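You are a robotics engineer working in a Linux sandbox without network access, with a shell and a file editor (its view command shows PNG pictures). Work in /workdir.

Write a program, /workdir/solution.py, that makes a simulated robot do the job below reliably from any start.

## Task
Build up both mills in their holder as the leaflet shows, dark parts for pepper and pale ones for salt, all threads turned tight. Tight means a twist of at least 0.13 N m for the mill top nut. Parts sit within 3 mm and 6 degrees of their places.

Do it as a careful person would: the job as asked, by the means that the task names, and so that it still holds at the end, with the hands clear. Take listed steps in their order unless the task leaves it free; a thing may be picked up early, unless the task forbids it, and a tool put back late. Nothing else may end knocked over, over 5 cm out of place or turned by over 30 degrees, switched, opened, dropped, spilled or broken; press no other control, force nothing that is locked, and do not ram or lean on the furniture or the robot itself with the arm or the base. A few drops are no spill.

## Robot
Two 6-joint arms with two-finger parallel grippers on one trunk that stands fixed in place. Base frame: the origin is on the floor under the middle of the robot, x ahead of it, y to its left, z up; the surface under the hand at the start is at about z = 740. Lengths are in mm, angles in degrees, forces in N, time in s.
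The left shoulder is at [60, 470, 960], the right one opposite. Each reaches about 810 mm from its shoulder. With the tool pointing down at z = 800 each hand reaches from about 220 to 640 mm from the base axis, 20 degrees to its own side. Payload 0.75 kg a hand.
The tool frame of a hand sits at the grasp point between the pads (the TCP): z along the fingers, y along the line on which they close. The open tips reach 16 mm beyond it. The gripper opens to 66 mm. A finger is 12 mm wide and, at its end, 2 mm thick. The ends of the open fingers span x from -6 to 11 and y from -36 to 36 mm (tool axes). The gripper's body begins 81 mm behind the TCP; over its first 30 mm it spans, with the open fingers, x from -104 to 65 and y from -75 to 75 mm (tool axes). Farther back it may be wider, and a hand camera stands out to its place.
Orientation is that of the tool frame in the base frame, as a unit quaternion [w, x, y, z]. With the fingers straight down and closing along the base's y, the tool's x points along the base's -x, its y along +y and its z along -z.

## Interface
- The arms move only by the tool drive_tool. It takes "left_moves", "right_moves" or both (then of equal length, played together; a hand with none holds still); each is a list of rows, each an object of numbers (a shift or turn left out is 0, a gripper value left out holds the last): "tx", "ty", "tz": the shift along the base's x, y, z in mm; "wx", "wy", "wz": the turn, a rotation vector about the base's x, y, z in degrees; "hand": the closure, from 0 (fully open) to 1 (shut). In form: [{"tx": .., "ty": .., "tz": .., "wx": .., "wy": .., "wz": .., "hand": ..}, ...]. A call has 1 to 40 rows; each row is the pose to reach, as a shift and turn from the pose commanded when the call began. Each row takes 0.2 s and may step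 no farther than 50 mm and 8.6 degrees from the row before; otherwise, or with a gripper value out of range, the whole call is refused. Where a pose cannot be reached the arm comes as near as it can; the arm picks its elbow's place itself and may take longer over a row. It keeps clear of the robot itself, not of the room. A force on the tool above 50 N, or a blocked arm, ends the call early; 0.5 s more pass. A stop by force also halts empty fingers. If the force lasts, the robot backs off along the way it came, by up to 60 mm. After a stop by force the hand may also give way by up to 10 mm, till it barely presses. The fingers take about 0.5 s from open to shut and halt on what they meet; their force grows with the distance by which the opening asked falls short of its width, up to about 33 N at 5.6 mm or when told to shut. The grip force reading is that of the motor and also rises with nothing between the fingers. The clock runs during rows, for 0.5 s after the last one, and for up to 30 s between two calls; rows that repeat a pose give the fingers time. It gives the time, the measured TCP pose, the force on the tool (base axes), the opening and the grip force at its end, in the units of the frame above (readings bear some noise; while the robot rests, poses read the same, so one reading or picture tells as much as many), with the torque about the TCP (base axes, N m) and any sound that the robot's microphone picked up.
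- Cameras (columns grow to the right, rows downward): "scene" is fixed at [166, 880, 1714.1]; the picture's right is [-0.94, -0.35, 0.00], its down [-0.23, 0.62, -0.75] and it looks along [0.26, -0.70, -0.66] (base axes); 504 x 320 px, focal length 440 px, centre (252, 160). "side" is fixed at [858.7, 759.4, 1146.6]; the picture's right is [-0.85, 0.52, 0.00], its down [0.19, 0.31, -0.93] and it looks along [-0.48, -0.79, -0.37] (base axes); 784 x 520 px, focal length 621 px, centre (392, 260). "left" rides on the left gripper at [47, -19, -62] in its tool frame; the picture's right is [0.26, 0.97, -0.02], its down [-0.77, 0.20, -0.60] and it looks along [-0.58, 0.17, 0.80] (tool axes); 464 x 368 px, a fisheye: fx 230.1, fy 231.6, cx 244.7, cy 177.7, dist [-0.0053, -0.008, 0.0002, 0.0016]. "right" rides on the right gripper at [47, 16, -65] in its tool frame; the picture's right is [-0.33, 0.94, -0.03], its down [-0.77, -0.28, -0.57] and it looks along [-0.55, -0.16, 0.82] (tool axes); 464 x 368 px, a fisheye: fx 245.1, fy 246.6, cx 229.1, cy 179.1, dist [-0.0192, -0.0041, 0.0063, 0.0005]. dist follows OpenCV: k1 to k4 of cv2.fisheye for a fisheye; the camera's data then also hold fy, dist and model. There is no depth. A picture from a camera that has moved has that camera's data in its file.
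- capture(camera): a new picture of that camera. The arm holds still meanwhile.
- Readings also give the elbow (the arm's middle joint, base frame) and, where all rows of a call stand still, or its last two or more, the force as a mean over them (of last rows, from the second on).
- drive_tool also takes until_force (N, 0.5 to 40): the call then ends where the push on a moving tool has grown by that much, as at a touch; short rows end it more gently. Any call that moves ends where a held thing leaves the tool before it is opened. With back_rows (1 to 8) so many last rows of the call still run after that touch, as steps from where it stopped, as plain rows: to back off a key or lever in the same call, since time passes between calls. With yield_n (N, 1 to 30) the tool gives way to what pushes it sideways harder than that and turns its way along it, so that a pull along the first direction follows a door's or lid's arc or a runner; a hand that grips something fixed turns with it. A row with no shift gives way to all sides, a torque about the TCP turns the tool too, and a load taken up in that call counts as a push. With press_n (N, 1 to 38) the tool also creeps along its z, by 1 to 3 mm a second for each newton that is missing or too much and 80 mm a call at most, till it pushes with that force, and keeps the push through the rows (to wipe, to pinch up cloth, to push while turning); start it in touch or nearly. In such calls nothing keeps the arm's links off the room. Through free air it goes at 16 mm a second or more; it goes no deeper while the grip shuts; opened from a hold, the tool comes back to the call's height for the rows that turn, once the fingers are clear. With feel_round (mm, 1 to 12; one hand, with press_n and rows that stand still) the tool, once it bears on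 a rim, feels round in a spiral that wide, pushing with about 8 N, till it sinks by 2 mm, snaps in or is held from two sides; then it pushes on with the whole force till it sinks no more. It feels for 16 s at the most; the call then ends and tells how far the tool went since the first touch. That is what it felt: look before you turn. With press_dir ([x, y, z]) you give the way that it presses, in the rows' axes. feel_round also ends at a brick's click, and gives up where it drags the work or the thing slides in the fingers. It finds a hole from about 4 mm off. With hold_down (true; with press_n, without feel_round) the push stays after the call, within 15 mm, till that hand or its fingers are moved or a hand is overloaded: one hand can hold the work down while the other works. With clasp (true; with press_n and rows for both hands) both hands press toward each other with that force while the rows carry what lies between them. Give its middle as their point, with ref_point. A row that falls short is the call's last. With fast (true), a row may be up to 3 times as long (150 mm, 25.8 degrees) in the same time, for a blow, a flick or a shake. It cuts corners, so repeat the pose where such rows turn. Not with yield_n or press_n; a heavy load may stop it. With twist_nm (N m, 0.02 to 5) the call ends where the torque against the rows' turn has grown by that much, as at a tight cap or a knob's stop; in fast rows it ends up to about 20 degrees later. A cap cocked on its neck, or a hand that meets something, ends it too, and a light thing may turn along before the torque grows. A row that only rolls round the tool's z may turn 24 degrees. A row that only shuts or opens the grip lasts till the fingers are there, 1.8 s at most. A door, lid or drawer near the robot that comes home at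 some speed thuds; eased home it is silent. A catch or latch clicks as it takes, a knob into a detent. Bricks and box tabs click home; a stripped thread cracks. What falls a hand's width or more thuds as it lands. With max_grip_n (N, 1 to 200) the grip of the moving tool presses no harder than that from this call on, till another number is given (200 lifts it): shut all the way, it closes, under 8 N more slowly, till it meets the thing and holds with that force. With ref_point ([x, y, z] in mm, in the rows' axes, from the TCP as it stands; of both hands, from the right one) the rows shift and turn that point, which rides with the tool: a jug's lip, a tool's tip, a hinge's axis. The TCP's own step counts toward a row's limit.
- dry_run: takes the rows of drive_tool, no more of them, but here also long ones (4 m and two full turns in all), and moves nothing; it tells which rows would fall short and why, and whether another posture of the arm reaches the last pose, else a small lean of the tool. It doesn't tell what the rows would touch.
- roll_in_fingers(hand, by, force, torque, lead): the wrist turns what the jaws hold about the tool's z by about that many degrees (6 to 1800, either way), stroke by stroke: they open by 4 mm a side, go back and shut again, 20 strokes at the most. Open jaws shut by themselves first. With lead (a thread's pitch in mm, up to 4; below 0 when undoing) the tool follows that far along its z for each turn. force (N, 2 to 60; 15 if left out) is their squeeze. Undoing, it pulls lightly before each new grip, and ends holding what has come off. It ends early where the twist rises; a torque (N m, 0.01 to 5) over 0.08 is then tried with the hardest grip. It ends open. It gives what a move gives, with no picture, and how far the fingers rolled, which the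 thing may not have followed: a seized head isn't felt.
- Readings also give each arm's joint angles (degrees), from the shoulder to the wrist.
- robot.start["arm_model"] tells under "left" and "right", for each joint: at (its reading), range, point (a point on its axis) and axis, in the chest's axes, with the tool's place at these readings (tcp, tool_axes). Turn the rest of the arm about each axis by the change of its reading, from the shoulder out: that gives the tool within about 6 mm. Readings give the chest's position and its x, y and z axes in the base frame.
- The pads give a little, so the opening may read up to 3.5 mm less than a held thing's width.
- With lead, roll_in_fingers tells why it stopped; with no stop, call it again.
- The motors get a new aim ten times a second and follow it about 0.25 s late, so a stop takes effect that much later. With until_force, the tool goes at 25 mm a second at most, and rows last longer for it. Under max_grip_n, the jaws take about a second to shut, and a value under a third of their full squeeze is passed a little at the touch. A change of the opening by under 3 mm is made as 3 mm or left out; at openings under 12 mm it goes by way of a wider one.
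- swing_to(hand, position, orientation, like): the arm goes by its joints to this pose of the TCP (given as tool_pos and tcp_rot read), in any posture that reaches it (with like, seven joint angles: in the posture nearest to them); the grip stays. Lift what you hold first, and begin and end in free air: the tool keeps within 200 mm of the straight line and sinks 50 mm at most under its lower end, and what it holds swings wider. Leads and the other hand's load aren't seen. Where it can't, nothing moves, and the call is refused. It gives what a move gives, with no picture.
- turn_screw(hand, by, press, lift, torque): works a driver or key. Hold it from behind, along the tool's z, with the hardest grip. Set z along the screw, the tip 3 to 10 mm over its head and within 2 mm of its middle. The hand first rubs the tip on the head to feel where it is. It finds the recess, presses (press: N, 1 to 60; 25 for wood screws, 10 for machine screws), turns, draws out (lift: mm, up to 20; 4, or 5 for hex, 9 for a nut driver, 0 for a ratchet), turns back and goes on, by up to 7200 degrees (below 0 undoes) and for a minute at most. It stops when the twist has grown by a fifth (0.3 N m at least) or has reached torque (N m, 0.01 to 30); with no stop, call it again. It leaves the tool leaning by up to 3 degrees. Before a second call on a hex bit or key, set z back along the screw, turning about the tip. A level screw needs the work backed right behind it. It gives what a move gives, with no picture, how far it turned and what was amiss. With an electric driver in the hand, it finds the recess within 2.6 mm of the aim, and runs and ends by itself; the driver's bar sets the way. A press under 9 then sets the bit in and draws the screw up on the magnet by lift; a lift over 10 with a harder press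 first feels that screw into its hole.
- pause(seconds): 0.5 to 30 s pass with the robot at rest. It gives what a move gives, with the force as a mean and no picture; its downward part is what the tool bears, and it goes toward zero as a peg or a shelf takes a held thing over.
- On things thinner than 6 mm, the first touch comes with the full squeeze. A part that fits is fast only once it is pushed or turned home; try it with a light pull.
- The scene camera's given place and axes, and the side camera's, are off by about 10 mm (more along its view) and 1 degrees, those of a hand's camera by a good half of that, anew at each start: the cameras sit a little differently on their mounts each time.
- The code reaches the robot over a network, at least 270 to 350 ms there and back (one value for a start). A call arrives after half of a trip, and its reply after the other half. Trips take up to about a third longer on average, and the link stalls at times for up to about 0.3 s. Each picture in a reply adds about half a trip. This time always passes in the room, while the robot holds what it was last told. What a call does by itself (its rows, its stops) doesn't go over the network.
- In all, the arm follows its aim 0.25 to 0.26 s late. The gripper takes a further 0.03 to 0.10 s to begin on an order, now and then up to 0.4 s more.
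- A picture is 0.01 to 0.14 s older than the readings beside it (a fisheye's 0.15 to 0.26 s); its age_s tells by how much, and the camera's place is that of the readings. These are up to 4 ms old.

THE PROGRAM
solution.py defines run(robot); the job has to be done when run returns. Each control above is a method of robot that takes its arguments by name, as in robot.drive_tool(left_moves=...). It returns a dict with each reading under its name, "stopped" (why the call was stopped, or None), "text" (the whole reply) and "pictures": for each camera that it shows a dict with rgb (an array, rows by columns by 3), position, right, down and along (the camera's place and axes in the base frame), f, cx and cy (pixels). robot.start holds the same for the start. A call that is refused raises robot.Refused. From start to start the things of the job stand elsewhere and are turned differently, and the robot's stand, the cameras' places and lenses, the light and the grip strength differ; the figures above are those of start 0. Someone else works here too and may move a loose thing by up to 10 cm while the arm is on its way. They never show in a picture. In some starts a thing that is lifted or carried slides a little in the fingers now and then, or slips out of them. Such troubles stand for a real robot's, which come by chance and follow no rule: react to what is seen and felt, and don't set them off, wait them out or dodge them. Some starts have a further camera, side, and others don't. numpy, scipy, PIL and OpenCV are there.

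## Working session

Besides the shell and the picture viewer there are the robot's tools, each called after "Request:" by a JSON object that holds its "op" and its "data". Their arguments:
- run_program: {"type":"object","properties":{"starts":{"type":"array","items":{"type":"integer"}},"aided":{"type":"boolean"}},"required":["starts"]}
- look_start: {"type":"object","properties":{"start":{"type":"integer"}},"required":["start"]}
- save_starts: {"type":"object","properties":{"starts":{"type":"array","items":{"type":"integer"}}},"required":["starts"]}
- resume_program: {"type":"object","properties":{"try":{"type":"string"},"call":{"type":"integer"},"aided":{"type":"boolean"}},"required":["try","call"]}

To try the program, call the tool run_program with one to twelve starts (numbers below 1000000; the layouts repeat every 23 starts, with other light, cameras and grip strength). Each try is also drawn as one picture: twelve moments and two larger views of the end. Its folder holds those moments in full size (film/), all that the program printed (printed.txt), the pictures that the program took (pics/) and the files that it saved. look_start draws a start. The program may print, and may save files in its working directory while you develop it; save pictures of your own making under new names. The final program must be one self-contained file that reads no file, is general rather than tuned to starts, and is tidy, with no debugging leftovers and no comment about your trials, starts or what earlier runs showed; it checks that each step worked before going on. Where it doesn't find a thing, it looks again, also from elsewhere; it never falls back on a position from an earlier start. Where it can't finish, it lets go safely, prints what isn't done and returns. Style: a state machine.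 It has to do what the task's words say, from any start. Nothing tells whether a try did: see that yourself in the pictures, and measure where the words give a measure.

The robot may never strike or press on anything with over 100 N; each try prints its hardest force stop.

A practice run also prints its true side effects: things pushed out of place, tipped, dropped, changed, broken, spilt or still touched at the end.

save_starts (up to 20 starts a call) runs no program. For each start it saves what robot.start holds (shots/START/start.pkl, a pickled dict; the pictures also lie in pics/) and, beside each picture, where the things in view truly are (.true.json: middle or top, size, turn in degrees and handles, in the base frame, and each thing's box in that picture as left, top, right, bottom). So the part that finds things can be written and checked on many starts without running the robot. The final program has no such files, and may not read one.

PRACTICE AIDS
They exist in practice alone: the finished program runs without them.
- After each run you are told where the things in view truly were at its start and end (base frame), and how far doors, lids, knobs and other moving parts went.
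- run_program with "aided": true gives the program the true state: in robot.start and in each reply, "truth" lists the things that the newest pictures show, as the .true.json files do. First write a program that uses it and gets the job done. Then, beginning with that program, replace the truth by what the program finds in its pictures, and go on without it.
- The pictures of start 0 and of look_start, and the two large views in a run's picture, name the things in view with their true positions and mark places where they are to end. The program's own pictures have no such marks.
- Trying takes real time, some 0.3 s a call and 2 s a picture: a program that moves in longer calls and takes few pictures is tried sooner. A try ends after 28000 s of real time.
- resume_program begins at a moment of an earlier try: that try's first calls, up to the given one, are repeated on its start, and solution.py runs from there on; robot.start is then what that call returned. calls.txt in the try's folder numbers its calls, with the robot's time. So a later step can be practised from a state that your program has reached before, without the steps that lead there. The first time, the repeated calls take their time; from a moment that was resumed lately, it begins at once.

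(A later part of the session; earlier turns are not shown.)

Request:
{"op": "run_program", "data": {"starts": [8,10,16,18,21,22,1,2], "aided": true}}

```text
start 8: the program ran to its end; ended at 2332 s after 1371 calls; force stops 0; side effects: none; picture: runs/040_start8/film.png
truly, at the start (base frame, mm): mill holder middle [552.0, -46.0, 759.0], turned 120.0 degrees; pepper grinder shaft middle [634.0, 120.0, 829.0], turned -11.0 degrees; pepper grinder ring middle [449.0, 371.0, 753.0], turned -144.0 degrees; mill spring middle [631.0, 210.0, 766.0], turned -50.0 degrees; pepper mill body middle [583.0, 247.0, 803.0], turned -10.0 degrees; shaft guide middle [491.0, 146.0, 761.0], turned 36.0 degrees; pepper mill head middle [425.0, 129.0, 766.0], turned 74.0 degrees; salt grinder shaft middle [593.0, -248.0, 829.0], turned -81.0 degrees; salt grinder ring middle [384.0, -390.0, 758.0], turned 159.0 degrees; mill spring middle [513.0, -242.0, 766.0], turned -83.0 degrees; salt mill body middle [676.0, -301.0, 770.0], turned -104.0 degrees; shaft guide middle [382.0, -319.0, 759.0], turned 50.0 degrees; salt mill head middle [493.0, -303.0, 770.0], turned -58.0 degrees; mill top nut middle [535.0, 348.0, 754.0], turned 27.0 degrees; mill top nut middle [543.0, -433.0, 757.0], turned -17.0 degrees; parts board middle [506.0, -301.0, 755.0], turned -101.0 degrees
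truly, at the end (base frame, mm): mill holder middle [303.0, -10.0, 759.0], turned 121.0 degrees; pepper grinder shaft middle [327.0, -57.0, 836.0], turned 2.0 degrees; pepper grinder ring middle [328.0, -58.0, 774.0], turned 157.0 degrees; mill spring middle [272.0, 33.0, 794.0], turned -135.0 degrees; pepper mill body middle [327.0, -57.0, 817.0], turned 106.0 degrees; shaft guide middle [272.0, 33.0, 870.0], turned -20.0 degrees; pepper mill head middle [327.0, -57.0, 885.0], turned 179.0 degrees; salt grinder shaft middle [271.0, 33.0, 836.0], turned 56.0 degrees; salt grinder ring middle [271.0, 33.0, 774.0], turned -19.0 degrees; mill spring middle [326.0, -58.0, 794.0], turned -42.0 degrees; salt mill body middle [271.0, 33.0, 817.0], turned 57.0 degrees; shaft guide middle [327.0, -57.0, 870.0], turned -32.0 degrees; salt mill head middle [272.0, 33.0, 885.0], turned 17.0 degrees; mill top nut middle [271.0, 33.0, 912.0], turned -89.0 degrees; mill top nut middle [447.0, -465.0, 757.0], turned 160.0 degrees; parts board middle [506.0, -301.0, 755.0], turned -101.0 degrees
salt nut: tight, the wrist read 0.27 N m
start: no clear way for the hand
the salt mill has come apart
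pick: the shaft isn't in the fingers
choose: a shaft isn't to be seen
choose: a shaft isn't to be seen
dev stop start 6

start 10: the program ran to its end; ended at 2012 s after 1199 calls; force stops 0; side effects: none; picture: runs/040_start10/film.png
truly, at the start (base frame, mm): mill holder middle [557.0, -28.0, 755.0], turned -61.0 degrees; pepper grinder shaft middle [575.0, 144.0, 822.0], turned -56.0 degrees; pepper grinder ring middle [484.0, 376.0, 748.0], turned -7.0 degrees; mill spring middle [565.0, 174.0, 761.0], turned -95.0 degrees; pepper mill body middle [458.0, 238.0, 797.0], turned 156.0 degrees; shaft guide middle [535.0, 309.0, 756.0], turned -167.0 degrees; pepper mill head middle [414.0, 189.0, 765.0], turned 13.0 degrees; salt grinder shaft middle [633.0, -209.0, 822.0], turned 72.0 degrees; salt grinder ring middle [468.0, -185.0, 748.0], turned 12.0 degrees; mill spring middle [618.0, -300.0, 761.0], turned 136.0 degrees; salt mill body middle [672.0, -470.0, 764.0], turned -171.0 degrees; shaft guide middle [460.0, -263.0, 756.0], turned 107.0 degrees; salt mill head middle [531.0, -388.0, 765.0], turned 29.0 degrees; mill top nut middle [532.0, 116.0, 757.0], turned 113.0 degrees; mill top nut middle [556.0, -319.0, 757.0], turned 30.0 degrees; parts board middle [511.0, 217.0, 751.0], turned -97.0 degrees
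truly, at the end (base frame, mm): mill holder middle [550.0, -29.0, 755.0], turned -60.0 degrees; pepper grinder shaft middle [528.0, 17.0, 828.0], turned 176.0 degrees; pepper grinder ring middle [528.0, 17.0, 769.0], turned -68.0 degrees; mill spring middle [528.0, 17.0, 788.0], turned -158.0 degrees; pepper mill body middle [528.0, 17.0, 810.0], turned 110.0 degrees; shaft guide middle [529.0, 18.0, 861.0], turned 141.0 degrees; pepper mill head middle [529.0, 18.0, 875.0], turned -20.0 degrees; salt grinder shaft middle [579.0, -71.0, 828.0], turned 117.0 degrees; salt grinder ring middle [579.0, -71.0, 769.0], turned 59.0 degrees; mill spring middle [579.0, -71.0, 788.0], turned -168.0 degrees; salt mill body middle [579.0, -71.0, 810.0], turned 62.0 degrees; shaft guide middle [579.0, -71.0, 861.0], turned 132.0 degrees; salt mill head middle [579.0, -71.0, 875.0], turned 104.0 degrees; mill top nut middle [529.0, 18.0, 901.0], turned 123.0 degrees; mill top nut middle [579.0, -71.0, 901.0], turned 175.0 degrees; parts board middle [511.0, 217.0, 751.0], turned -97.0 degrees
pick: the ring isn't in the fingers
pick: the nut isn't where it was
salt nut: tight, the wrist read 0.29 N m
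pepper nut: tight, the wrist read 0.30 N m
pepper mill: built up and tight
salt mill: built up and tight

start 16: the program ran to its end; ended at 1823 s after 1123 calls; force stops 0; side effects: none; picture: runs/040_start16/film.png
truly, at the start (base frame, mm): mill holder middle [503.0, -99.0, 745.0], turned 152.0 degrees; pepper grinder shaft middle [664.0, 83.0, 813.0], turned 139.0 degrees; pepper grinder ring middle [606.0, 177.0, 746.0], turned 4.0 degrees; mill spring middle [600.0, 330.0, 744.0], turned -10.0 degrees; pepper mill body middle [555.0, 72.0, 788.0], turned 18.0 degrees; shaft guide middle [472.0, 211.0, 747.0], turned 175.0 degrees; pepper mill head middle [616.0, 253.0, 756.0], turned -129.0 degrees; salt grinder shaft middle [624.0, -326.0, 813.0], turned 47.0 degrees; salt grinder ring middle [491.0, -265.0, 746.0], turned -1.0 degrees; mill spring middle [414.0, -444.0, 744.0], turned 32.0 degrees; salt mill body middle [591.0, -396.0, 788.0], turned -38.0 degrees; shaft guide middle [401.0, -364.0, 744.0], turned 97.0 degrees; salt mill head middle [571.0, -443.0, 756.0], turned 93.0 degrees; mill top nut middle [661.0, 126.0, 747.0], turned 87.0 degrees; mill top nut middle [510.0, -392.0, 747.0], turned -176.0 degrees; parts board middle [532.0, -360.0, 742.0], turned -112.0 degrees
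truly, at the end (base frame, mm): mill holder middle [502.0, -106.0, 745.0], turned 153.0 degrees; pepper grinder shaft middle [546.0, -134.0, 819.0], turned 88.0 degrees; pepper grinder ring middle [545.0, -133.0, 759.0], turned -41.0 degrees; mill spring middle [546.0, -134.0, 779.0], turned -49.0 degrees; pepper mill body middle [545.0, -134.0, 801.0], turned -23.0 degrees; shaft guide middle [454.0, -87.0, 852.0], turned 112.0 degrees; pepper mill head middle [545.0, -134.0, 867.0], turned -156.0 degrees; salt grinder shaft middle [455.0, -87.0, 819.0], turned -152.0 degrees; salt grinder ring middle [455.0, -86.0, 759.0], turned -39.0 degrees; mill spring middle [455.0, -86.0, 779.0], turned 168.0 degrees; salt mill body middle [454.0, -87.0, 801.0], turned 70.0 degrees; shaft guide middle [545.0, -134.0, 852.0], turned 57.0 degrees; salt mill head middle [454.0, -87.0, 867.0], turned -147.0 degrees; mill top nut middle [455.0, -87.0, 893.0], turned -50.0 degrees; mill top nut middle [546.0, -134.0, 893.0], turned -108.0 degrees; parts board middle [532.0, -360.0, 742.0], turned -111.0 degrees
pepper nut: tight, the wrist read 0.35 N m
salt nut: tight, the wrist read 0.50 N m
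pepper mill: built up and tight
salt mill: built up and tight

start 18: the program ran to its end; ended at 2053 s after 1233 calls; force stops 0; side effects: none; picture: runs/040_start18/film.png
truly, at the start (base frame, mm): mill holder middle [557.0, -3.0, 745.0], turned -95.0 degrees; pepper grinder shaft middle [613.0, -179.0, 816.0], turned -76.0 degrees; pepper grinder ring middle [466.0, 240.0, 746.0], turned 15.0 degrees; mill spring middle [611.0, 389.0, 744.0], turned 121.0 degrees; pepper mill body middle [491.0, -356.0, 790.0], turned 99.0 degrees; shaft guide middle [487.0, 422.0, 739.0], turned 84.0 degrees; pepper mill head middle [612.0, -310.0, 756.0], turned 90.0 degrees; salt grinder shaft middle [585.0, 177.0, 816.0], turned -173.0 degrees; salt grinder ring middle [563.0, -252.0, 746.0], turned -25.0 degrees; mill spring middle [507.0, -131.0, 744.0], turned -170.0 degrees; salt mill body middle [504.0, 170.0, 790.0], turned 17.0 degrees; shaft guide middle [464.0, -271.0, 747.0], turned -104.0 degrees; salt mill head middle [494.0, 356.0, 756.0], turned 50.0 degrees; mill top nut middle [436.0, 186.0, 747.0], turned -140.0 degrees; mill top nut middle [648.0, -370.0, 741.0], turned 54.0 degrees; parts board middle [515.0, 253.0, 741.0], turned -96.0 degrees
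truly, at the end (base frame, mm): mill holder middle [496.0, 24.0, 745.0], turned -95.0 degrees; pepper grinder shaft middle [505.0, 78.0, 823.0], turned -36.0 degrees; pepper grinder ring middle [505.0, 78.0, 760.0], turned -24.0 degrees; mill spring middle [505.0, 78.0, 781.0], turned 52.0 degrees; pepper mill body middle [505.0, 78.0, 804.0], turned 110.0 degrees; shaft guide middle [505.0, 78.0, 858.0], turned -40.0 degrees; pepper mill head middle [505.0, 78.0, 873.0], turned 173.0 degrees; salt grinder shaft middle [497.0, -30.0, 823.0], turned -97.0 degrees; salt grinder ring middle [498.0, -30.0, 760.0], turned 47.0 degrees; mill spring middle [497.0, -30.0, 781.0], turned -148.0 degrees; salt mill body middle [497.0, -30.0, 804.0], turned 59.0 degrees; shaft guide middle [497.0, -30.0, 858.0], turned -91.0 degrees; salt mill head middle [496.0, -30.0, 873.0], turned -45.0 degrees; mill top nut middle [505.0, 78.0, 901.0], turned -162.0 degrees; mill top nut middle [497.0, -30.0, 901.0], turned 61.0 degrees; parts board middle [515.0, 253.0, 741.0], turned -96.0 degrees
tow: the holder isn't where it should be
pepper nut: tight, the wrist read 0.28 N m
regrip: the nut isn't where it was
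salt nut: tight, the wrist read 0.30 N m
check: the nut isn't on its mill
pepper mill: built up and tight
salt mill: built up and tight

start 21: the program ran to its end; ended at 2001 s after 1172 calls; force stops 0; side effects: mills board a was pushed out of place; picture: runs/040_start21/film.png
truly, at the start (base frame, mm): mill holder middle [543.0, -114.0, 758.0], turned 36.0 degrees; pepper grinder shaft middle [630.0, 53.0, 829.0], turned 46.0 degrees; pepper grinder ring middle [443.0, -315.0, 759.0], turned -75.0 degrees; mill spring middle [485.0, 279.0, 757.0], turned 169.0 degrees; pepper mill body middle [647.0, 281.0, 795.0], turned 125.0 degrees; shaft guide middle [520.0, 73.0, 759.0], turned -105.0 degrees; pepper mill head middle [563.0, 117.0, 769.0], turned 171.0 degrees; salt grinder shaft middle [615.0, -341.0, 829.0], turned -96.0 degrees; salt grinder ring middle [471.0, 11.0, 759.0], turned 166.0 degrees; mill spring middle [484.0, -312.0, 765.0], turned -26.0 degrees; salt mill body middle [626.0, -397.0, 803.0], turned -145.0 degrees; shaft guide middle [541.0, -373.0, 759.0], turned -149.0 degrees; salt mill head middle [416.0, -387.0, 769.0], turned 147.0 degrees; mill top nut middle [434.0, 98.0, 760.0], turned -78.0 degrees; mill top nut middle [531.0, -300.0, 760.0], turned 107.0 degrees; parts board middle [530.0, -399.0, 754.0], turned -97.0 degrees
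truly, at the end (base frame, mm): mill holder middle [525.0, -93.0, 758.0], turned 38.0 degrees; pepper grinder shaft middle [479.0, -123.0, 836.0], turned -87.0 degrees; pepper grinder ring middle [479.0, -123.0, 773.0], turned 23.0 degrees; mill spring middle [565.0, -56.0, 793.0], turned 55.0 degrees; pepper mill body middle [480.0, -123.0, 817.0], turned 41.0 degrees; shaft guide middle [479.0, -123.0, 871.0], turned -178.0 degrees; pepper mill head middle [479.0, -122.0, 886.0], turned 129.0 degrees; salt grinder shaft middle [564.0, -56.0, 836.0], turned -27.0 degrees; salt grinder ring middle [565.0, -56.0, 773.0], turned 145.0 degrees; mill spring middle [478.0, -122.0, 793.0], turned 36.0 degrees; salt mill body middle [565.0, -55.0, 817.0], turned -32.0 degrees; shaft guide middle [565.0, -56.0, 871.0], turned -82.0 degrees; salt mill head middle [565.0, -56.0, 886.0], turned -107.0 degrees; mill top nut middle [564.0, -56.0, 914.0], turned 78.0 degrees; mill top nut middle [479.0, -123.0, 914.0], turned 109.0 degrees; parts board middle [532.0, -400.0, 754.0], turned -98.0 degrees
tow: the holder isn't where it should be
check: the spring isn't on its mill
pepper nut: tight, the wrist read 0.57 N m
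salt nut: tight, the wrist read 0.41 N m
pepper mill: built up and tight
salt mill: built up and tight

start 22: the program ran to its end; ended at 1545 s after 947 calls; force stops 0; side effects: none; picture: runs/040_start22/film.png
truly, at the start (base frame, mm): mill holder middle [575.0, -98.0, 747.0], turned 33.0 degrees; pepper grinder shaft middle [667.0, 94.0, 816.0], turned 75.0 degrees; pepper grinder ring middle [574.0, 170.0, 748.0], turned -156.0 degrees; mill spring middle [485.0, 318.0, 746.0], turned -57.0 degrees; pepper mill body middle [618.0, 335.0, 783.0], turned 165.0 degrees; shaft guide middle [631.0, -387.0, 748.0], turned -141.0 degrees; pepper mill head middle [484.0, 152.0, 757.0], turned 52.0 degrees; salt grinder shaft middle [693.0, -280.0, 816.0], turned 48.0 degrees; salt grinder ring middle [569.0, 71.0, 748.0], turned -27.0 degrees; mill spring middle [466.0, -396.0, 746.0], turned -23.0 degrees; salt mill body middle [686.0, -432.0, 791.0], turned -75.0 degrees; shaft guide middle [617.0, -299.0, 748.0], turned 126.0 degrees; salt mill head middle [566.0, -431.0, 757.0], turned -66.0 degrees; mill top nut middle [530.0, 338.0, 741.0], turned 37.0 degrees; mill top nut middle [532.0, -280.0, 749.0], turned -131.0 degrees; parts board middle [614.0, -342.0, 743.0], turned -93.0 degrees
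truly, at the end (base frame, mm): mill holder middle [567.0, -94.0, 747.0], turned 33.0 degrees; pepper grinder shaft middle [520.0, -119.0, 823.0], turned 29.0 degrees; pepper grinder ring middle [520.0, -119.0, 761.0], turned -166.0 degrees; mill spring middle [610.0, -61.0, 781.0], turned -110.0 degrees; pepper mill body middle [521.0, -119.0, 804.0], turned 48.0 degrees; shaft guide middle [608.0, -61.0, 857.0], turned -101.0 degrees; pepper mill head middle [520.0, -119.0, 872.0], turned 83.0 degrees; salt grinder shaft middle [609.0, -61.0, 823.0], turned 88.0 degrees; salt grinder ring middle [608.0, -61.0, 761.0], turned 5.0 degrees; mill spring middle [520.0, -119.0, 781.0], turned 97.0 degrees; salt mill body middle [608.0, -61.0, 804.0], turned -58.0 degrees; shaft guide middle [520.0, -119.0, 857.0], turned -162.0 degrees; salt mill head middle [608.0, -61.0, 872.0], turned -80.0 degrees; mill top nut middle [609.0, -61.0, 898.0], turned 85.0 degrees; mill top nut middle [520.0, -119.0, 898.0], turned 22.0 degrees; parts board middle [614.0, -342.0, 743.0], turned -93.0 degrees
pepper nut: tight, the wrist read 0.30 N m
salt nut: tight, the wrist read 0.28 N m
pepper mill: built up and tight
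salt mill: built up and tight

start 1: the program ran to its end; ended at 1823 s after 1143 calls; force stops 0; side effects: none; picture: runs/040_start1/film.png
truly, at the start (base frame, mm): mill holder middle [517.0, -44.0, 761.0], turned -20.0 degrees; pepper grinder shaft middle [583.0, 161.0, 830.0], turned -14.0 degrees; pepper grinder ring middle [401.0, 150.0, 762.0], turned -169.0 degrees; mill spring middle [450.0, 219.0, 767.0], turned -145.0 degrees; pepper mill body middle [579.0, 286.0, 804.0], turned 48.0 degrees; shaft guide middle [519.0, -238.0, 762.0], turned -67.0 degrees; pepper mill head middle [378.0, 337.0, 764.0], turned -24.0 degrees; salt grinder shaft middle [630.0, -208.0, 830.0], turned -48.0 degrees; salt grinder ring middle [524.0, 204.0, 762.0], turned 143.0 degrees; mill spring middle [579.0, -215.0, 767.0], turned 61.0 degrees; salt mill body middle [466.0, -416.0, 797.0], turned -66.0 degrees; shaft guide middle [582.0, -262.0, 762.0], turned 135.0 degrees; salt mill head middle [502.0, -323.0, 771.0], turned -160.0 degrees; mill top nut middle [457.0, 103.0, 763.0], turned 73.0 degrees; mill top nut middle [692.0, -411.0, 755.0], turned 148.0 degrees; parts board middle [491.0, 202.0, 757.0], turned -72.0 degrees
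truly, at the end (base frame, mm): mill holder middle [515.0, -48.0, 761.0], turned -20.0 degrees; pepper grinder shaft middle [467.0, -25.0, 837.0], turned -145.0 degrees; pepper grinder ring middle [467.0, -24.0, 775.0], turned 107.0 degrees; mill spring middle [566.0, -61.0, 795.0], turned 115.0 degrees; pepper mill body middle [468.0, -25.0, 818.0], turned -16.0 degrees; shaft guide middle [468.0, -25.0, 870.0], turned 67.0 degrees; pepper mill head middle [468.0, -25.0, 885.0], turned -43.0 degrees; salt grinder shaft middle [566.0, -62.0, 837.0], turned -25.0 degrees; salt grinder ring middle [565.0, -61.0, 775.0], turned 3.0 degrees; mill spring middle [467.0, -24.0, 795.0], turned 95.0 degrees; salt mill body middle [566.0, -61.0, 818.0], turned -27.0 degrees; shaft guide middle [566.0, -61.0, 870.0], turned 123.0 degrees; salt mill head middle [566.0, -61.0, 885.0], turned -93.0 degrees; mill top nut middle [467.0, -25.0, 912.0], turned 51.0 degrees; mill top nut middle [566.0, -62.0, 912.0], turned -98.0 degrees; parts board middle [491.0, 202.0, 757.0], turned -72.0 degrees
pepper nut: tight, the wrist read 0.49 N m
salt nut: tight, the wrist read 0.40 N m
pepper mill: built up and tight
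salt mill: built up and tight

start 2: the program ran to its end; ended at 1601 s after 964 calls; force stops 0; side effects: none; picture: runs/040_start2/film.png
truly, at the start (base frame, mm): mill holder middle [514.0, -52.0, 764.0], turned 133.0 degrees; pepper grinder shaft middle [604.0, -206.0, 836.0], turned 179.0 degrees; pepper grinder ring middle [459.0, 136.0, 765.0], turned -55.0 degrees; mill spring middle [415.0, 251.0, 771.0], turned -83.0 degrees; pepper mill body middle [478.0, 371.0, 801.0], turned 6.0 degrees; shaft guide middle [577.0, 346.0, 764.0], turned -43.0 degrees; pepper mill head middle [638.0, -388.0, 775.0], turned 59.0 degrees; salt grinder shaft middle [617.0, 160.0, 836.0], turned 121.0 degrees; salt grinder ring middle [664.0, -222.0, 762.0], turned 101.0 degrees; mill spring middle [480.0, -342.0, 771.0], turned 58.0 degrees; salt mill body middle [638.0, -304.0, 809.0], turned -88.0 degrees; shaft guide middle [437.0, -404.0, 758.0], turned 75.0 degrees; salt mill head middle [491.0, 209.0, 775.0], turned -34.0 degrees; mill top nut middle [591.0, 228.0, 766.0], turned 21.0 degrees; mill top nut middle [445.0, -251.0, 766.0], turned 118.0 degrees; parts board middle [529.0, 217.0, 760.0], turned -81.0 degrees
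truly, at the end (base frame, mm): mill holder middle [512.0, -56.0, 764.0], turned 133.0 degrees; pepper grinder shaft middle [546.0, -99.0, 843.0], turned -172.0 degrees; pepper grinder ring middle [547.0, -99.0, 779.0], turned -83.0 degrees; mill spring middle [472.0, -19.0, 800.0], turned 147.0 degrees; pepper mill body middle [547.0, -99.0, 823.0], turned -37.0 degrees; shaft guide middle [471.0, -19.0, 878.0], turned -167.0 degrees; pepper mill head middle [547.0, -99.0, 893.0], turned 147.0 degrees; salt grinder shaft middle [472.0, -19.0, 843.0], turned 68.0 degrees; salt grinder ring middle [472.0, -19.0, 779.0], turned 114.0 degrees; mill spring middle [545.0, -99.0, 800.0], turned 124.0 degrees; salt mill body middle [473.0, -18.0, 823.0], turned -48.0 degrees; shaft guide middle [547.0, -99.0, 878.0], turned 162.0 degrees; salt mill head middle [471.0, -18.0, 893.0], turned -37.0 degrees; mill top nut middle [472.0, -19.0, 921.0], turned 101.0 degrees; mill top nut middle [546.0, -99.0, 921.0], turned -146.0 degrees; parts board middle [559.0, -300.0, 760.0], turned -68.0 degrees
pepper nut: tight, the wrist read 0.37 N m
salt nut: tight, the wrist read 0.37 N m
pepper mill: built up and tight
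salt mill: built up and tight
```

```bash
cd /workdir/tools; for s in 8 10 16 18 21 22 1 2; do ./lg 040_start$s 0 9999 > /tmp/lg/040_start$s; done; python3 nuts2.py '040*'; awk '/salt nut: tight/{f=1} f' /tmp/lg/040_start8 | grep -v likeness | cut -c1-190 | head -60
```

```text
040_start1 652 l infing [-1.4  0.2] m0.52 true 2| 2°0 2°0 3°0 2°0 2°0 3°0 3°0
040_start1 903 r infing [-1.3  0.2] m0.39 true 1| 1°0 1°0 1°0 1°1 1°1 1°1 1°1
040_start10 914 r infing [-1.  -0.3] m0.36 true 1| 1°0 1°1 1°1 1°0 1°0
040_start10 1043 l infing [-0.9  0.4] m0.56 true 1| 1°0 3°0 5°4 3°4 3°7
040_start16 668 r infing [-1.1  0. ] m0.47 true 1| 1°0 1°0 1°0 1°0 1°0 1°1 1°1
040_start16 892 l infing [-0.4  0.3] m0.46 true 0| 0°0 2°0 2°0 2°0 3°0 3°0 4°0
040_start18 739 l infing [-0.3  0.3] m0.48 true 1| 0°0 1°0 0°0 0°0 0°0 0°8
040_start18 942 r infing [-2.5 -0.6] m0.43 true 1| 2°9 1°9 1°9 1°10 2°14 4°22 2°24
040_start2 682 r infing [-1.1  0.1] m0.42 true 1| 1°0 1°0 1°0 0°0 0°0
040_start2 813 l infing [0.3 0.7] m0.40 true 1| 1°0 1°0 1°0 1°0 1°0
040_start21 825 r infing [-2.3 -0.5] m0.39 true 1| 2°0 2°0 2°0 3°0 1°0 1°0
040_start21 978 l infing [-0.8  0.6] m0.46 true 1| 1°0 1°0 1°0 2°0 2°0 3°0
040_start22 681 r infing [-1.5 -0.1] m0.47 true 0| 2°0 3°0 3°0 3°0 3°0
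040_start22 809 l infing [-1.   0.2] m0.49 true 0| 1°0 2°0 1°0 2°0 2°0
040_start8 865 l infing [-0.8  0.1] m0.44 true 1| 0°0 1°1 1°1 1°1 2°1 1°1 2°1
 >> salt nut: tight, the wrist read 0.27 N m
 twists 1 2 1 1 3 3 0 0 3 3 3 -3 1 3 4 1 -1 2 4 2 4 -2 4 3 3 5 0 4 10 11 8 9 14 24 27 gap 37.8
1065 check 12
1070 mill head [274.2 39.1 890.1] mv [-1.4 4. 1.4] tilt 0.4 m 0.30 tf [-1.2 -1.1 -5.1] tilt 0
1070 check nut [273.3 39.2 915.7] mv [-1. 0.1 -0.8] tilt 1.0 m 0.27 tf [-1.3 -1.2 -3.7] tilt 0
1070 holder holder [293. -17.1 744.] mv [45.2 -3.3 -0.6] tilt 0.0 m 0.26 tf [-3. 5.1 15.] tilt 0 dyaw 1
1070 choose 13
1070 fetch 13
1075 holder holder [290.5 -12.6 744.3] mv [-2.5 4.6 0.3] tilt 0.0 m 0.31 tf [-0.5 0.6 14.7] tilt 0 dyaw 1
 adv 1083 True (0.8 -31.3 22.6) (1.3 -22.2 17.5) (0.1 -16.0 11.8) (0.0 -10.7 7.8) (0.1 -6.1 4.1) (-0.2 -3.1 2.2) (0.3 -1.0 1.2) (0.2 -0.0 0.4)
1103 holder holder [304.9 -11.8 744.3] mv [-46.7 1.6 0.] tilt 0.0 m 0.39 tf [-1.9 1.8 14.7] tilt 0 dyaw -0
1103 choose 13
1103 rearrange 13
1103 pick 13 right pepper nut None [540. -439.7 755.8] pitch 48 h 10 aside
1108 pick nut [539.6 -439.1 756.5] mv [-0.4 0.6 0.7] tilt 80.7 m 0.25 tf [3.4 6.1 0.5] tilt 83
 adv 1113 True (1.0 15.8 21.5) (0.6 8.0 11.2) (-0.9 4.1 5.9) (-1.6 1.7 1.3) (-0.0 0.5 0.0)
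1114 lift 13
1116 held nut [4.3 0.4 12.7] mv [0.7 0.4 0.8] tilt 81.7 m 0.14 tf [2.7 7.6 0.2] tilt 84
1116 put_aside 13 gap 22.8
1119 held nut [4.3 0.5 12.5] mv [0.7 0.5 0.6] tilt 0.4 m 0.11 tf [1.2 1.3 3.9] tilt 165
 adv 1124 True (2.9 1.3 7.4) (1.3 0.6 3.1) (-0.9 -0.2 -0.9) (1.4 -0.0 -1.2)
1126 choose 13
1126 pick 13 right pepper nut None [439.3 -475.4 752.3] pitch 0 h 10 
1132 pick nut [438. -477.8 753.1] mv [-1.3 -2.5 0.8] tilt 1.8 m 0.24 tf [3. 4.8 0.9] tilt 180
1132 choose 13
1132 rearrange 13
1132 pick 13 right pepper nut None [438.2 -477.3 754.9] pitch -132 h 10 aside
1138 pick nut [439.2 -477.5 753.] mv [0.9 -0.1 -1.8] tilt 176.7 m 0.17 tf [1.8 4.5 1.] tilt 180
 adv 1143 True (8.0 15.7 16.1) (5.7 9.5 10.4) (1.9 4.7 4.5) (0.6 2.4 3.2) (-0.0 0.3 -0.7)
1144 lift 13
1146 held nut [2.8 0.2 11.3] mv [0.5 0.2 0.7] tilt 177.1 m 0.19 tf [2. 4.2 1.2] tilt 179
1146 put_aside 13 gap 22.8
1149 held nut [2.7 0.5 10.8] mv [0.4 0.5 0.2] tilt 89.5 m 0.21 tf [1.5 3.9 2.2] tilt 93
 adv 1154 True (1.3 -0.5 5.9) (2.2 -0.1 1.9) (1.0 0.3 -0.6) (1.1 0.1 -0.7)
1156 start 13
 >> start: no clear way for the hand
1158 recover 13
1158 start 13
1162 survey 13
1224 take_stock shaft [328.2 -59.5 835.] mv [0.2 -0.2 0.3] tilt 0.2 m 0.16 tf [-1.2 2.5 1.] tilt 0 dyaw 2
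1224 take_stock body [328. -59.8 815.3] mv [0.2 0.8 -0.9] tilt 0.5 m 0.14 tf [-1. 2.8 1.7] tilt 0
1224 take_stock head [328.2 -60.3 884.9] mv [0.7 -0.6 0.6] tilt 0.3 m 0.33 tf [-1.2 3.3 0.1] tilt 0
1224 take_stock shaft [272.8 29.7 834.8] mv [-0. -1.6 -0.] tilt 2.4 m 0.06 tf [-1.8 3.3 1.2] tilt 0 dyaw -4
1224 take_stock body [272.2 31. 818.6] mv [-0.4 -0.8 2.2] tilt 1.5 m 0.06 tf [-1.2 2. -1.6] tilt 0
1224 take_stock head [276.1 30.6 886.6] mv [2.9 -0.6 2.] tilt 2.6 m 0.06 tf [-4.1 2.4 -1.6] tilt 0
 >> the salt mill has come apart
1224 choose 6
 loose spring(449,-466):1.05 shafts(665,-222):0.28 holder 0.27
1224 pick 6 right salt shaft salt [665.1 -222. 822.8] pitch 30 h 58 
1229 pick shaft [664.4 -223.6 822.4] mv [-0.7 -1.5 -0.4] tilt 3.8 m 0.13 tf [-337.4 166.6 13.6] tilt 0 dyaw 2
 adv 1234 True (-11.9 -1.4 21.0) (-8.7 -2.5 11.5) (-2.8 0.2 6.5) (-1.9 0.6 2.0) (0.2 0.1 -0.3)
 >> pick: the shaft isn't in the fingers
1235 recover 6
1237 start 6
1243 survey 6
1305 take_stock shaft [328.2 -59.7 835.2] mv [0.2 -0.1 -0.] tilt 0.3 m 0.12 tf [-1.2 2.7 0.8] tilt 0 dyaw 2
1305 take_stock body [327.6 -59.8 814.7] mv [-0.2 1. -2.] tilt 0.8 m 0.15 tf [-0.6 2.8 2.3] tilt 0
1305 take_stock head [328.2 -60.7 885.] mv [0.7 -0.7 0.2] tilt 1.1 m 0.37 tf [-1.2 3.7 -0.] tilt 0
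1305 choose 6
 loose spring(448,-466):1.32 bodys(678,-101)L76:0.36 holder 0.21
```

```bash
cd /workdir/tools; grep -E "tow|put_back|holder holder|>>|twists" /tmp/lg/040_start21 | cut -c1-190; grep -B22 -A3 "isn't on its mill" /tmp/lg/040_start21 | cut -c1-190; echo; grep -B6 -A32 "regrip: the nut" /tmp/lg/040_start18 | grep -v bear| cut -c1-190
```

```text
66 tow 0
69 holder holder [543.2 -111.9 743.2] mv [-0.9 0.3 0.6] tilt 0.0 m 0.38 tf [-0.2 -2.1 14.8] tilt 0 dyaw -0
94 holder holder [321.8 -55.3 742.1] mv [8.7 51.4 -1.1] tilt 0.0 m 0.33 tf [-0.8 -1.7 15.9] tilt 0 dyaw -0
94 tow 0
96 holder holder [330.6 -54.6 742.8] mv [8.8 0.7 0.7] tilt 0.0 m 0.00 tf [-35.6 76.6 15.2] tilt 0 dyaw 4
 >> tow: the holder isn't where it should be
 >> check: the spring isn't on its mill
 twists 3 1 2 4 4 2 3 -2 6 5 0 -1 -1 2 4 1 3 3 3 2 3 0 2 9 0 0 -1 0 4 3 0 -2 0 2 2 0 5 4 gap 23.1
 >> pepper nut: tight, the wrist read 0.57 N m
 twists 7 14 12 10 35 57 gap 38.6
959 holder holder [293.5 26.4 743.4] mv [8.9 54.3 0.5] tilt 0.0 m 0.40 tf [0.5 -1.4 14.6] tilt 0 dyaw -0
 twists 0 6 1 3 2 4 7 7 3 2 0 4 1 3 3 5 5 5 7 5 6 4 3 0 2 3 1 6 3 3 4 8 1 2 3 2 2 2 gap 23.3
 >> salt nut: tight, the wrist read 0.41 N m
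 twists 8 14 6 13 41 gap 38.3
1106 holder holder [294.6 26.5 743.5] mv [5.3 -56.2 0.1] tilt 0.0 m 0.61 tf [-0.6 -1.5 14.5] tilt 0 dyaw -0
1106 put_back 14
1109 holder holder [295.1 24.9 743.5] mv [0.4 -1.6 -0.] tilt 0.0 m 0.25 tf [-1.1 0.1 14.5] tilt 0 dyaw 0
1135 holder holder [466.1 -99.2 743.1] mv [0.3 -50.7 -0.3] tilt 0.0 m 0.42 tf [-1.1 -1.8 14.9] tilt 0 dyaw 0
1135 put_back 14
1140 holder holder [465.8 -100.1 743.3] mv [-0.2 -0.8 0.1] tilt 0.0 m 0.32 tf [-0.8 -0.9 14.7] tilt 0 dyaw -0
1168 holder holder [525.1 -91. 743.] mv [-7.9 52.9 -0.3] tilt 0.0 m 0.40 tf [-0.1 -2. 15.] tilt 0 dyaw -0
1168 put_back 14
 >> pepper mill: built up and tight
 >> salt mill: built up and tight
399 check spring [338.9 56.9 792.8] mv [-1.2 0.4 -0.1] tilt 0.1 m 0.17 tf [0.1 -1.9 0.2] tilt 0
 coils 0.62 tilt 0
399 choose 5
399 pick 5 right pepper spring None [486.2 -310.8 765.2] pitch 36 h 17 
405 pick spring [483.6 -309.2 763.8] mv [-2.6 1.6 6.6] tilt 1.4 m 0.18 tf [0.4 -2.8 1.2] tilt 0
 likeness 0.96 tilt 1
 adv 410 True (-0.1 -15.3 20.9) (2.0 -7.9 12.5) (0.7 -5.3 6.3) (1.1 -1.6 2.4) (0.9 0.6 0.4)
411 lift 5
413 held spring [2.9 0.2 11.2] mv [-0.5 0.2 -0.5] tilt 1.7 m 0.09 tf [0.3 -2.7 0.3] tilt 1
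413 aim 5 gap 11.4
418 held spring [2. 0.5 10.8] mv [-1.4 0.5 -0.8] tilt 0.6 m 0.16 tf [3.2 -2. 0.5] tilt 0
418 mill cup [241. 8. 760.6] mv [-1.1 2. -3.6] tilt 0.0 m 0.24 
418 rod shaft [241.3 7.6 831.3] mv [0.3 -0.6 0.1] tilt 0.2 m 0.33 tf [2.7 -2.6 4.7] tilt 0 dyaw -0
418 thread 5
 adv 429 True (1.2 -0.4 11.4) (0.8 -0.9 7.6) (-0.4 -0.7 5.7) (-0.3 -0.5 5.3) (0.1 -0.1 2.0) (0.1 0.1 0.1) (-0.1 0.3 -2.0) (-0.3 0.2 -4.2) (-0.0 0.6 -5.9) (-0.0 0.5 -7.7)
429 lower 5
 adv 437 True (0.6 -0.5 117.1) (0.7 -0.2 101.4) (0.4 0.0 87.1) (0.4 0.0 72.5) (0.2 -0.2 57.3) (-0.2 0.2 42.3) (-1.0 -0.3 24.7) (-1.0 -0.3 12.0)
 feel 440 (-1.0 -0.2 2.6) (-0.5 -0.3 -0.9) (-0.4 0.4 -1.3)
442 check 5
447 mill cup [242.8 6.8 764.5] mv [1.8 -1.2 3.9] tilt 0.0 m 0.36 
447 check spring [243. 8.4 792.1] mv [0.2 1.6 0.1] tilt 0.4 m 0.22 tf [1. -1.4 0.9] tilt 0
 coils 0.02 tilt 0
 >> check: the spring isn't on its mill
447 recover 5
447 start 5
451 survey 5

958 nut_has_caught head [319.2 -53. 874.2] mv [-1.5 0.5 0.] tilt 0.4 m 0.24 tf [-2.2 2. -0.2] tilt 3
960 nut_has_caught head [318.1 -52.6 874.2] mv [-2.6 0.8 0.] tilt 0.4 m 0.25 tf [-2.1 1.6 -0.2] tilt 3
 caught True
961 regrip 13
965 regrip nut [322.2 -56. 905.] mv [1.3 -4.2 0.8] tilt 0.0 m 0.08 tf [-9.2 -2. -0.] tilt 1
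 >> regrip: the nut isn't where it was
965 recover 13
967 check 13
972 mill head [314.6 -60.2 874.8] mv [-6.2 -6.8 0.6] tilt 0.4 m 0.37 tf [-1.6 2.2 -1.8] tilt 0
972 check nut [315.7 -59. 903.5] mv [1.1 1.4 1.7] tilt 0.8 m 0.33 tf [-2.7 1. 1.5] tilt 1
974 regrip 13
978 regrip nut [313.8 -61.5 903.5] mv [-1.9 -2.5 -0.1] tilt 0.0 m 0.39 tf [-0.8 3.5 1.5] tilt 1
 adv 984 True (1.2 1.8 21.8) (-0.6 -0.6 15.0) (-0.3 -0.2 8.6) (0.2 0.4 1.3) (-0.3 -0.2 -0.4) (-0.3 -0.2 -0.4)
986 screw 13
987 regrip 13
991 regrip nut [311. -60. 903.3] mv [-2.8 1.5 -0.1] tilt 0.0 m 0.35 tf [-1. 3. 0.7] tilt 0
 adv 994 True (2.1 -2.9 -2.2) (-0.7 -0.6 -0.8) (-0.7 -0.6 -0.8)
996 screw 13
997 regrip 13
1001 regrip nut [309. -59.4 902.2] mv [-2. 0.6 -1.1] tilt 0.0 m 0.35 tf [-1. 2.4 0.8] tilt 1
 adv 1004 True (0.1 -0.3 -1.1) (0.1 -0.3 -1.1) (0.1 -0.3 -1.1)
1006 screw 13
1007 regrip 13
1011 regrip nut [307.4 -66.2 901.5] mv [-1.6 -6.9 -0.7] tilt 0.0 m 0.36 tf [-1.4 3.2 0.5] tilt 0
 adv 1014 True (-1.1 1.1 -0.8) (-1.5 0.6 -0.7) (-0.4 -0.0 -1.0)
1016 tighten 13
 twists 4 9 7 7 2 3 -1 -1 5 6 4 4 0 6 -2 1 7 6 3 5 7 4 2 10 5 1 3 3 2 2 -2 -1 10 8 6 0 2 6 gap 23.4
1054 regrip 13
1060 regrip nut [305.7 -74.6 900.6] mv [-1.8 -8.4 -0.9] tilt 0.0 m 0.36 tf [-0.7 2.6 1.4] tilt 0
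```

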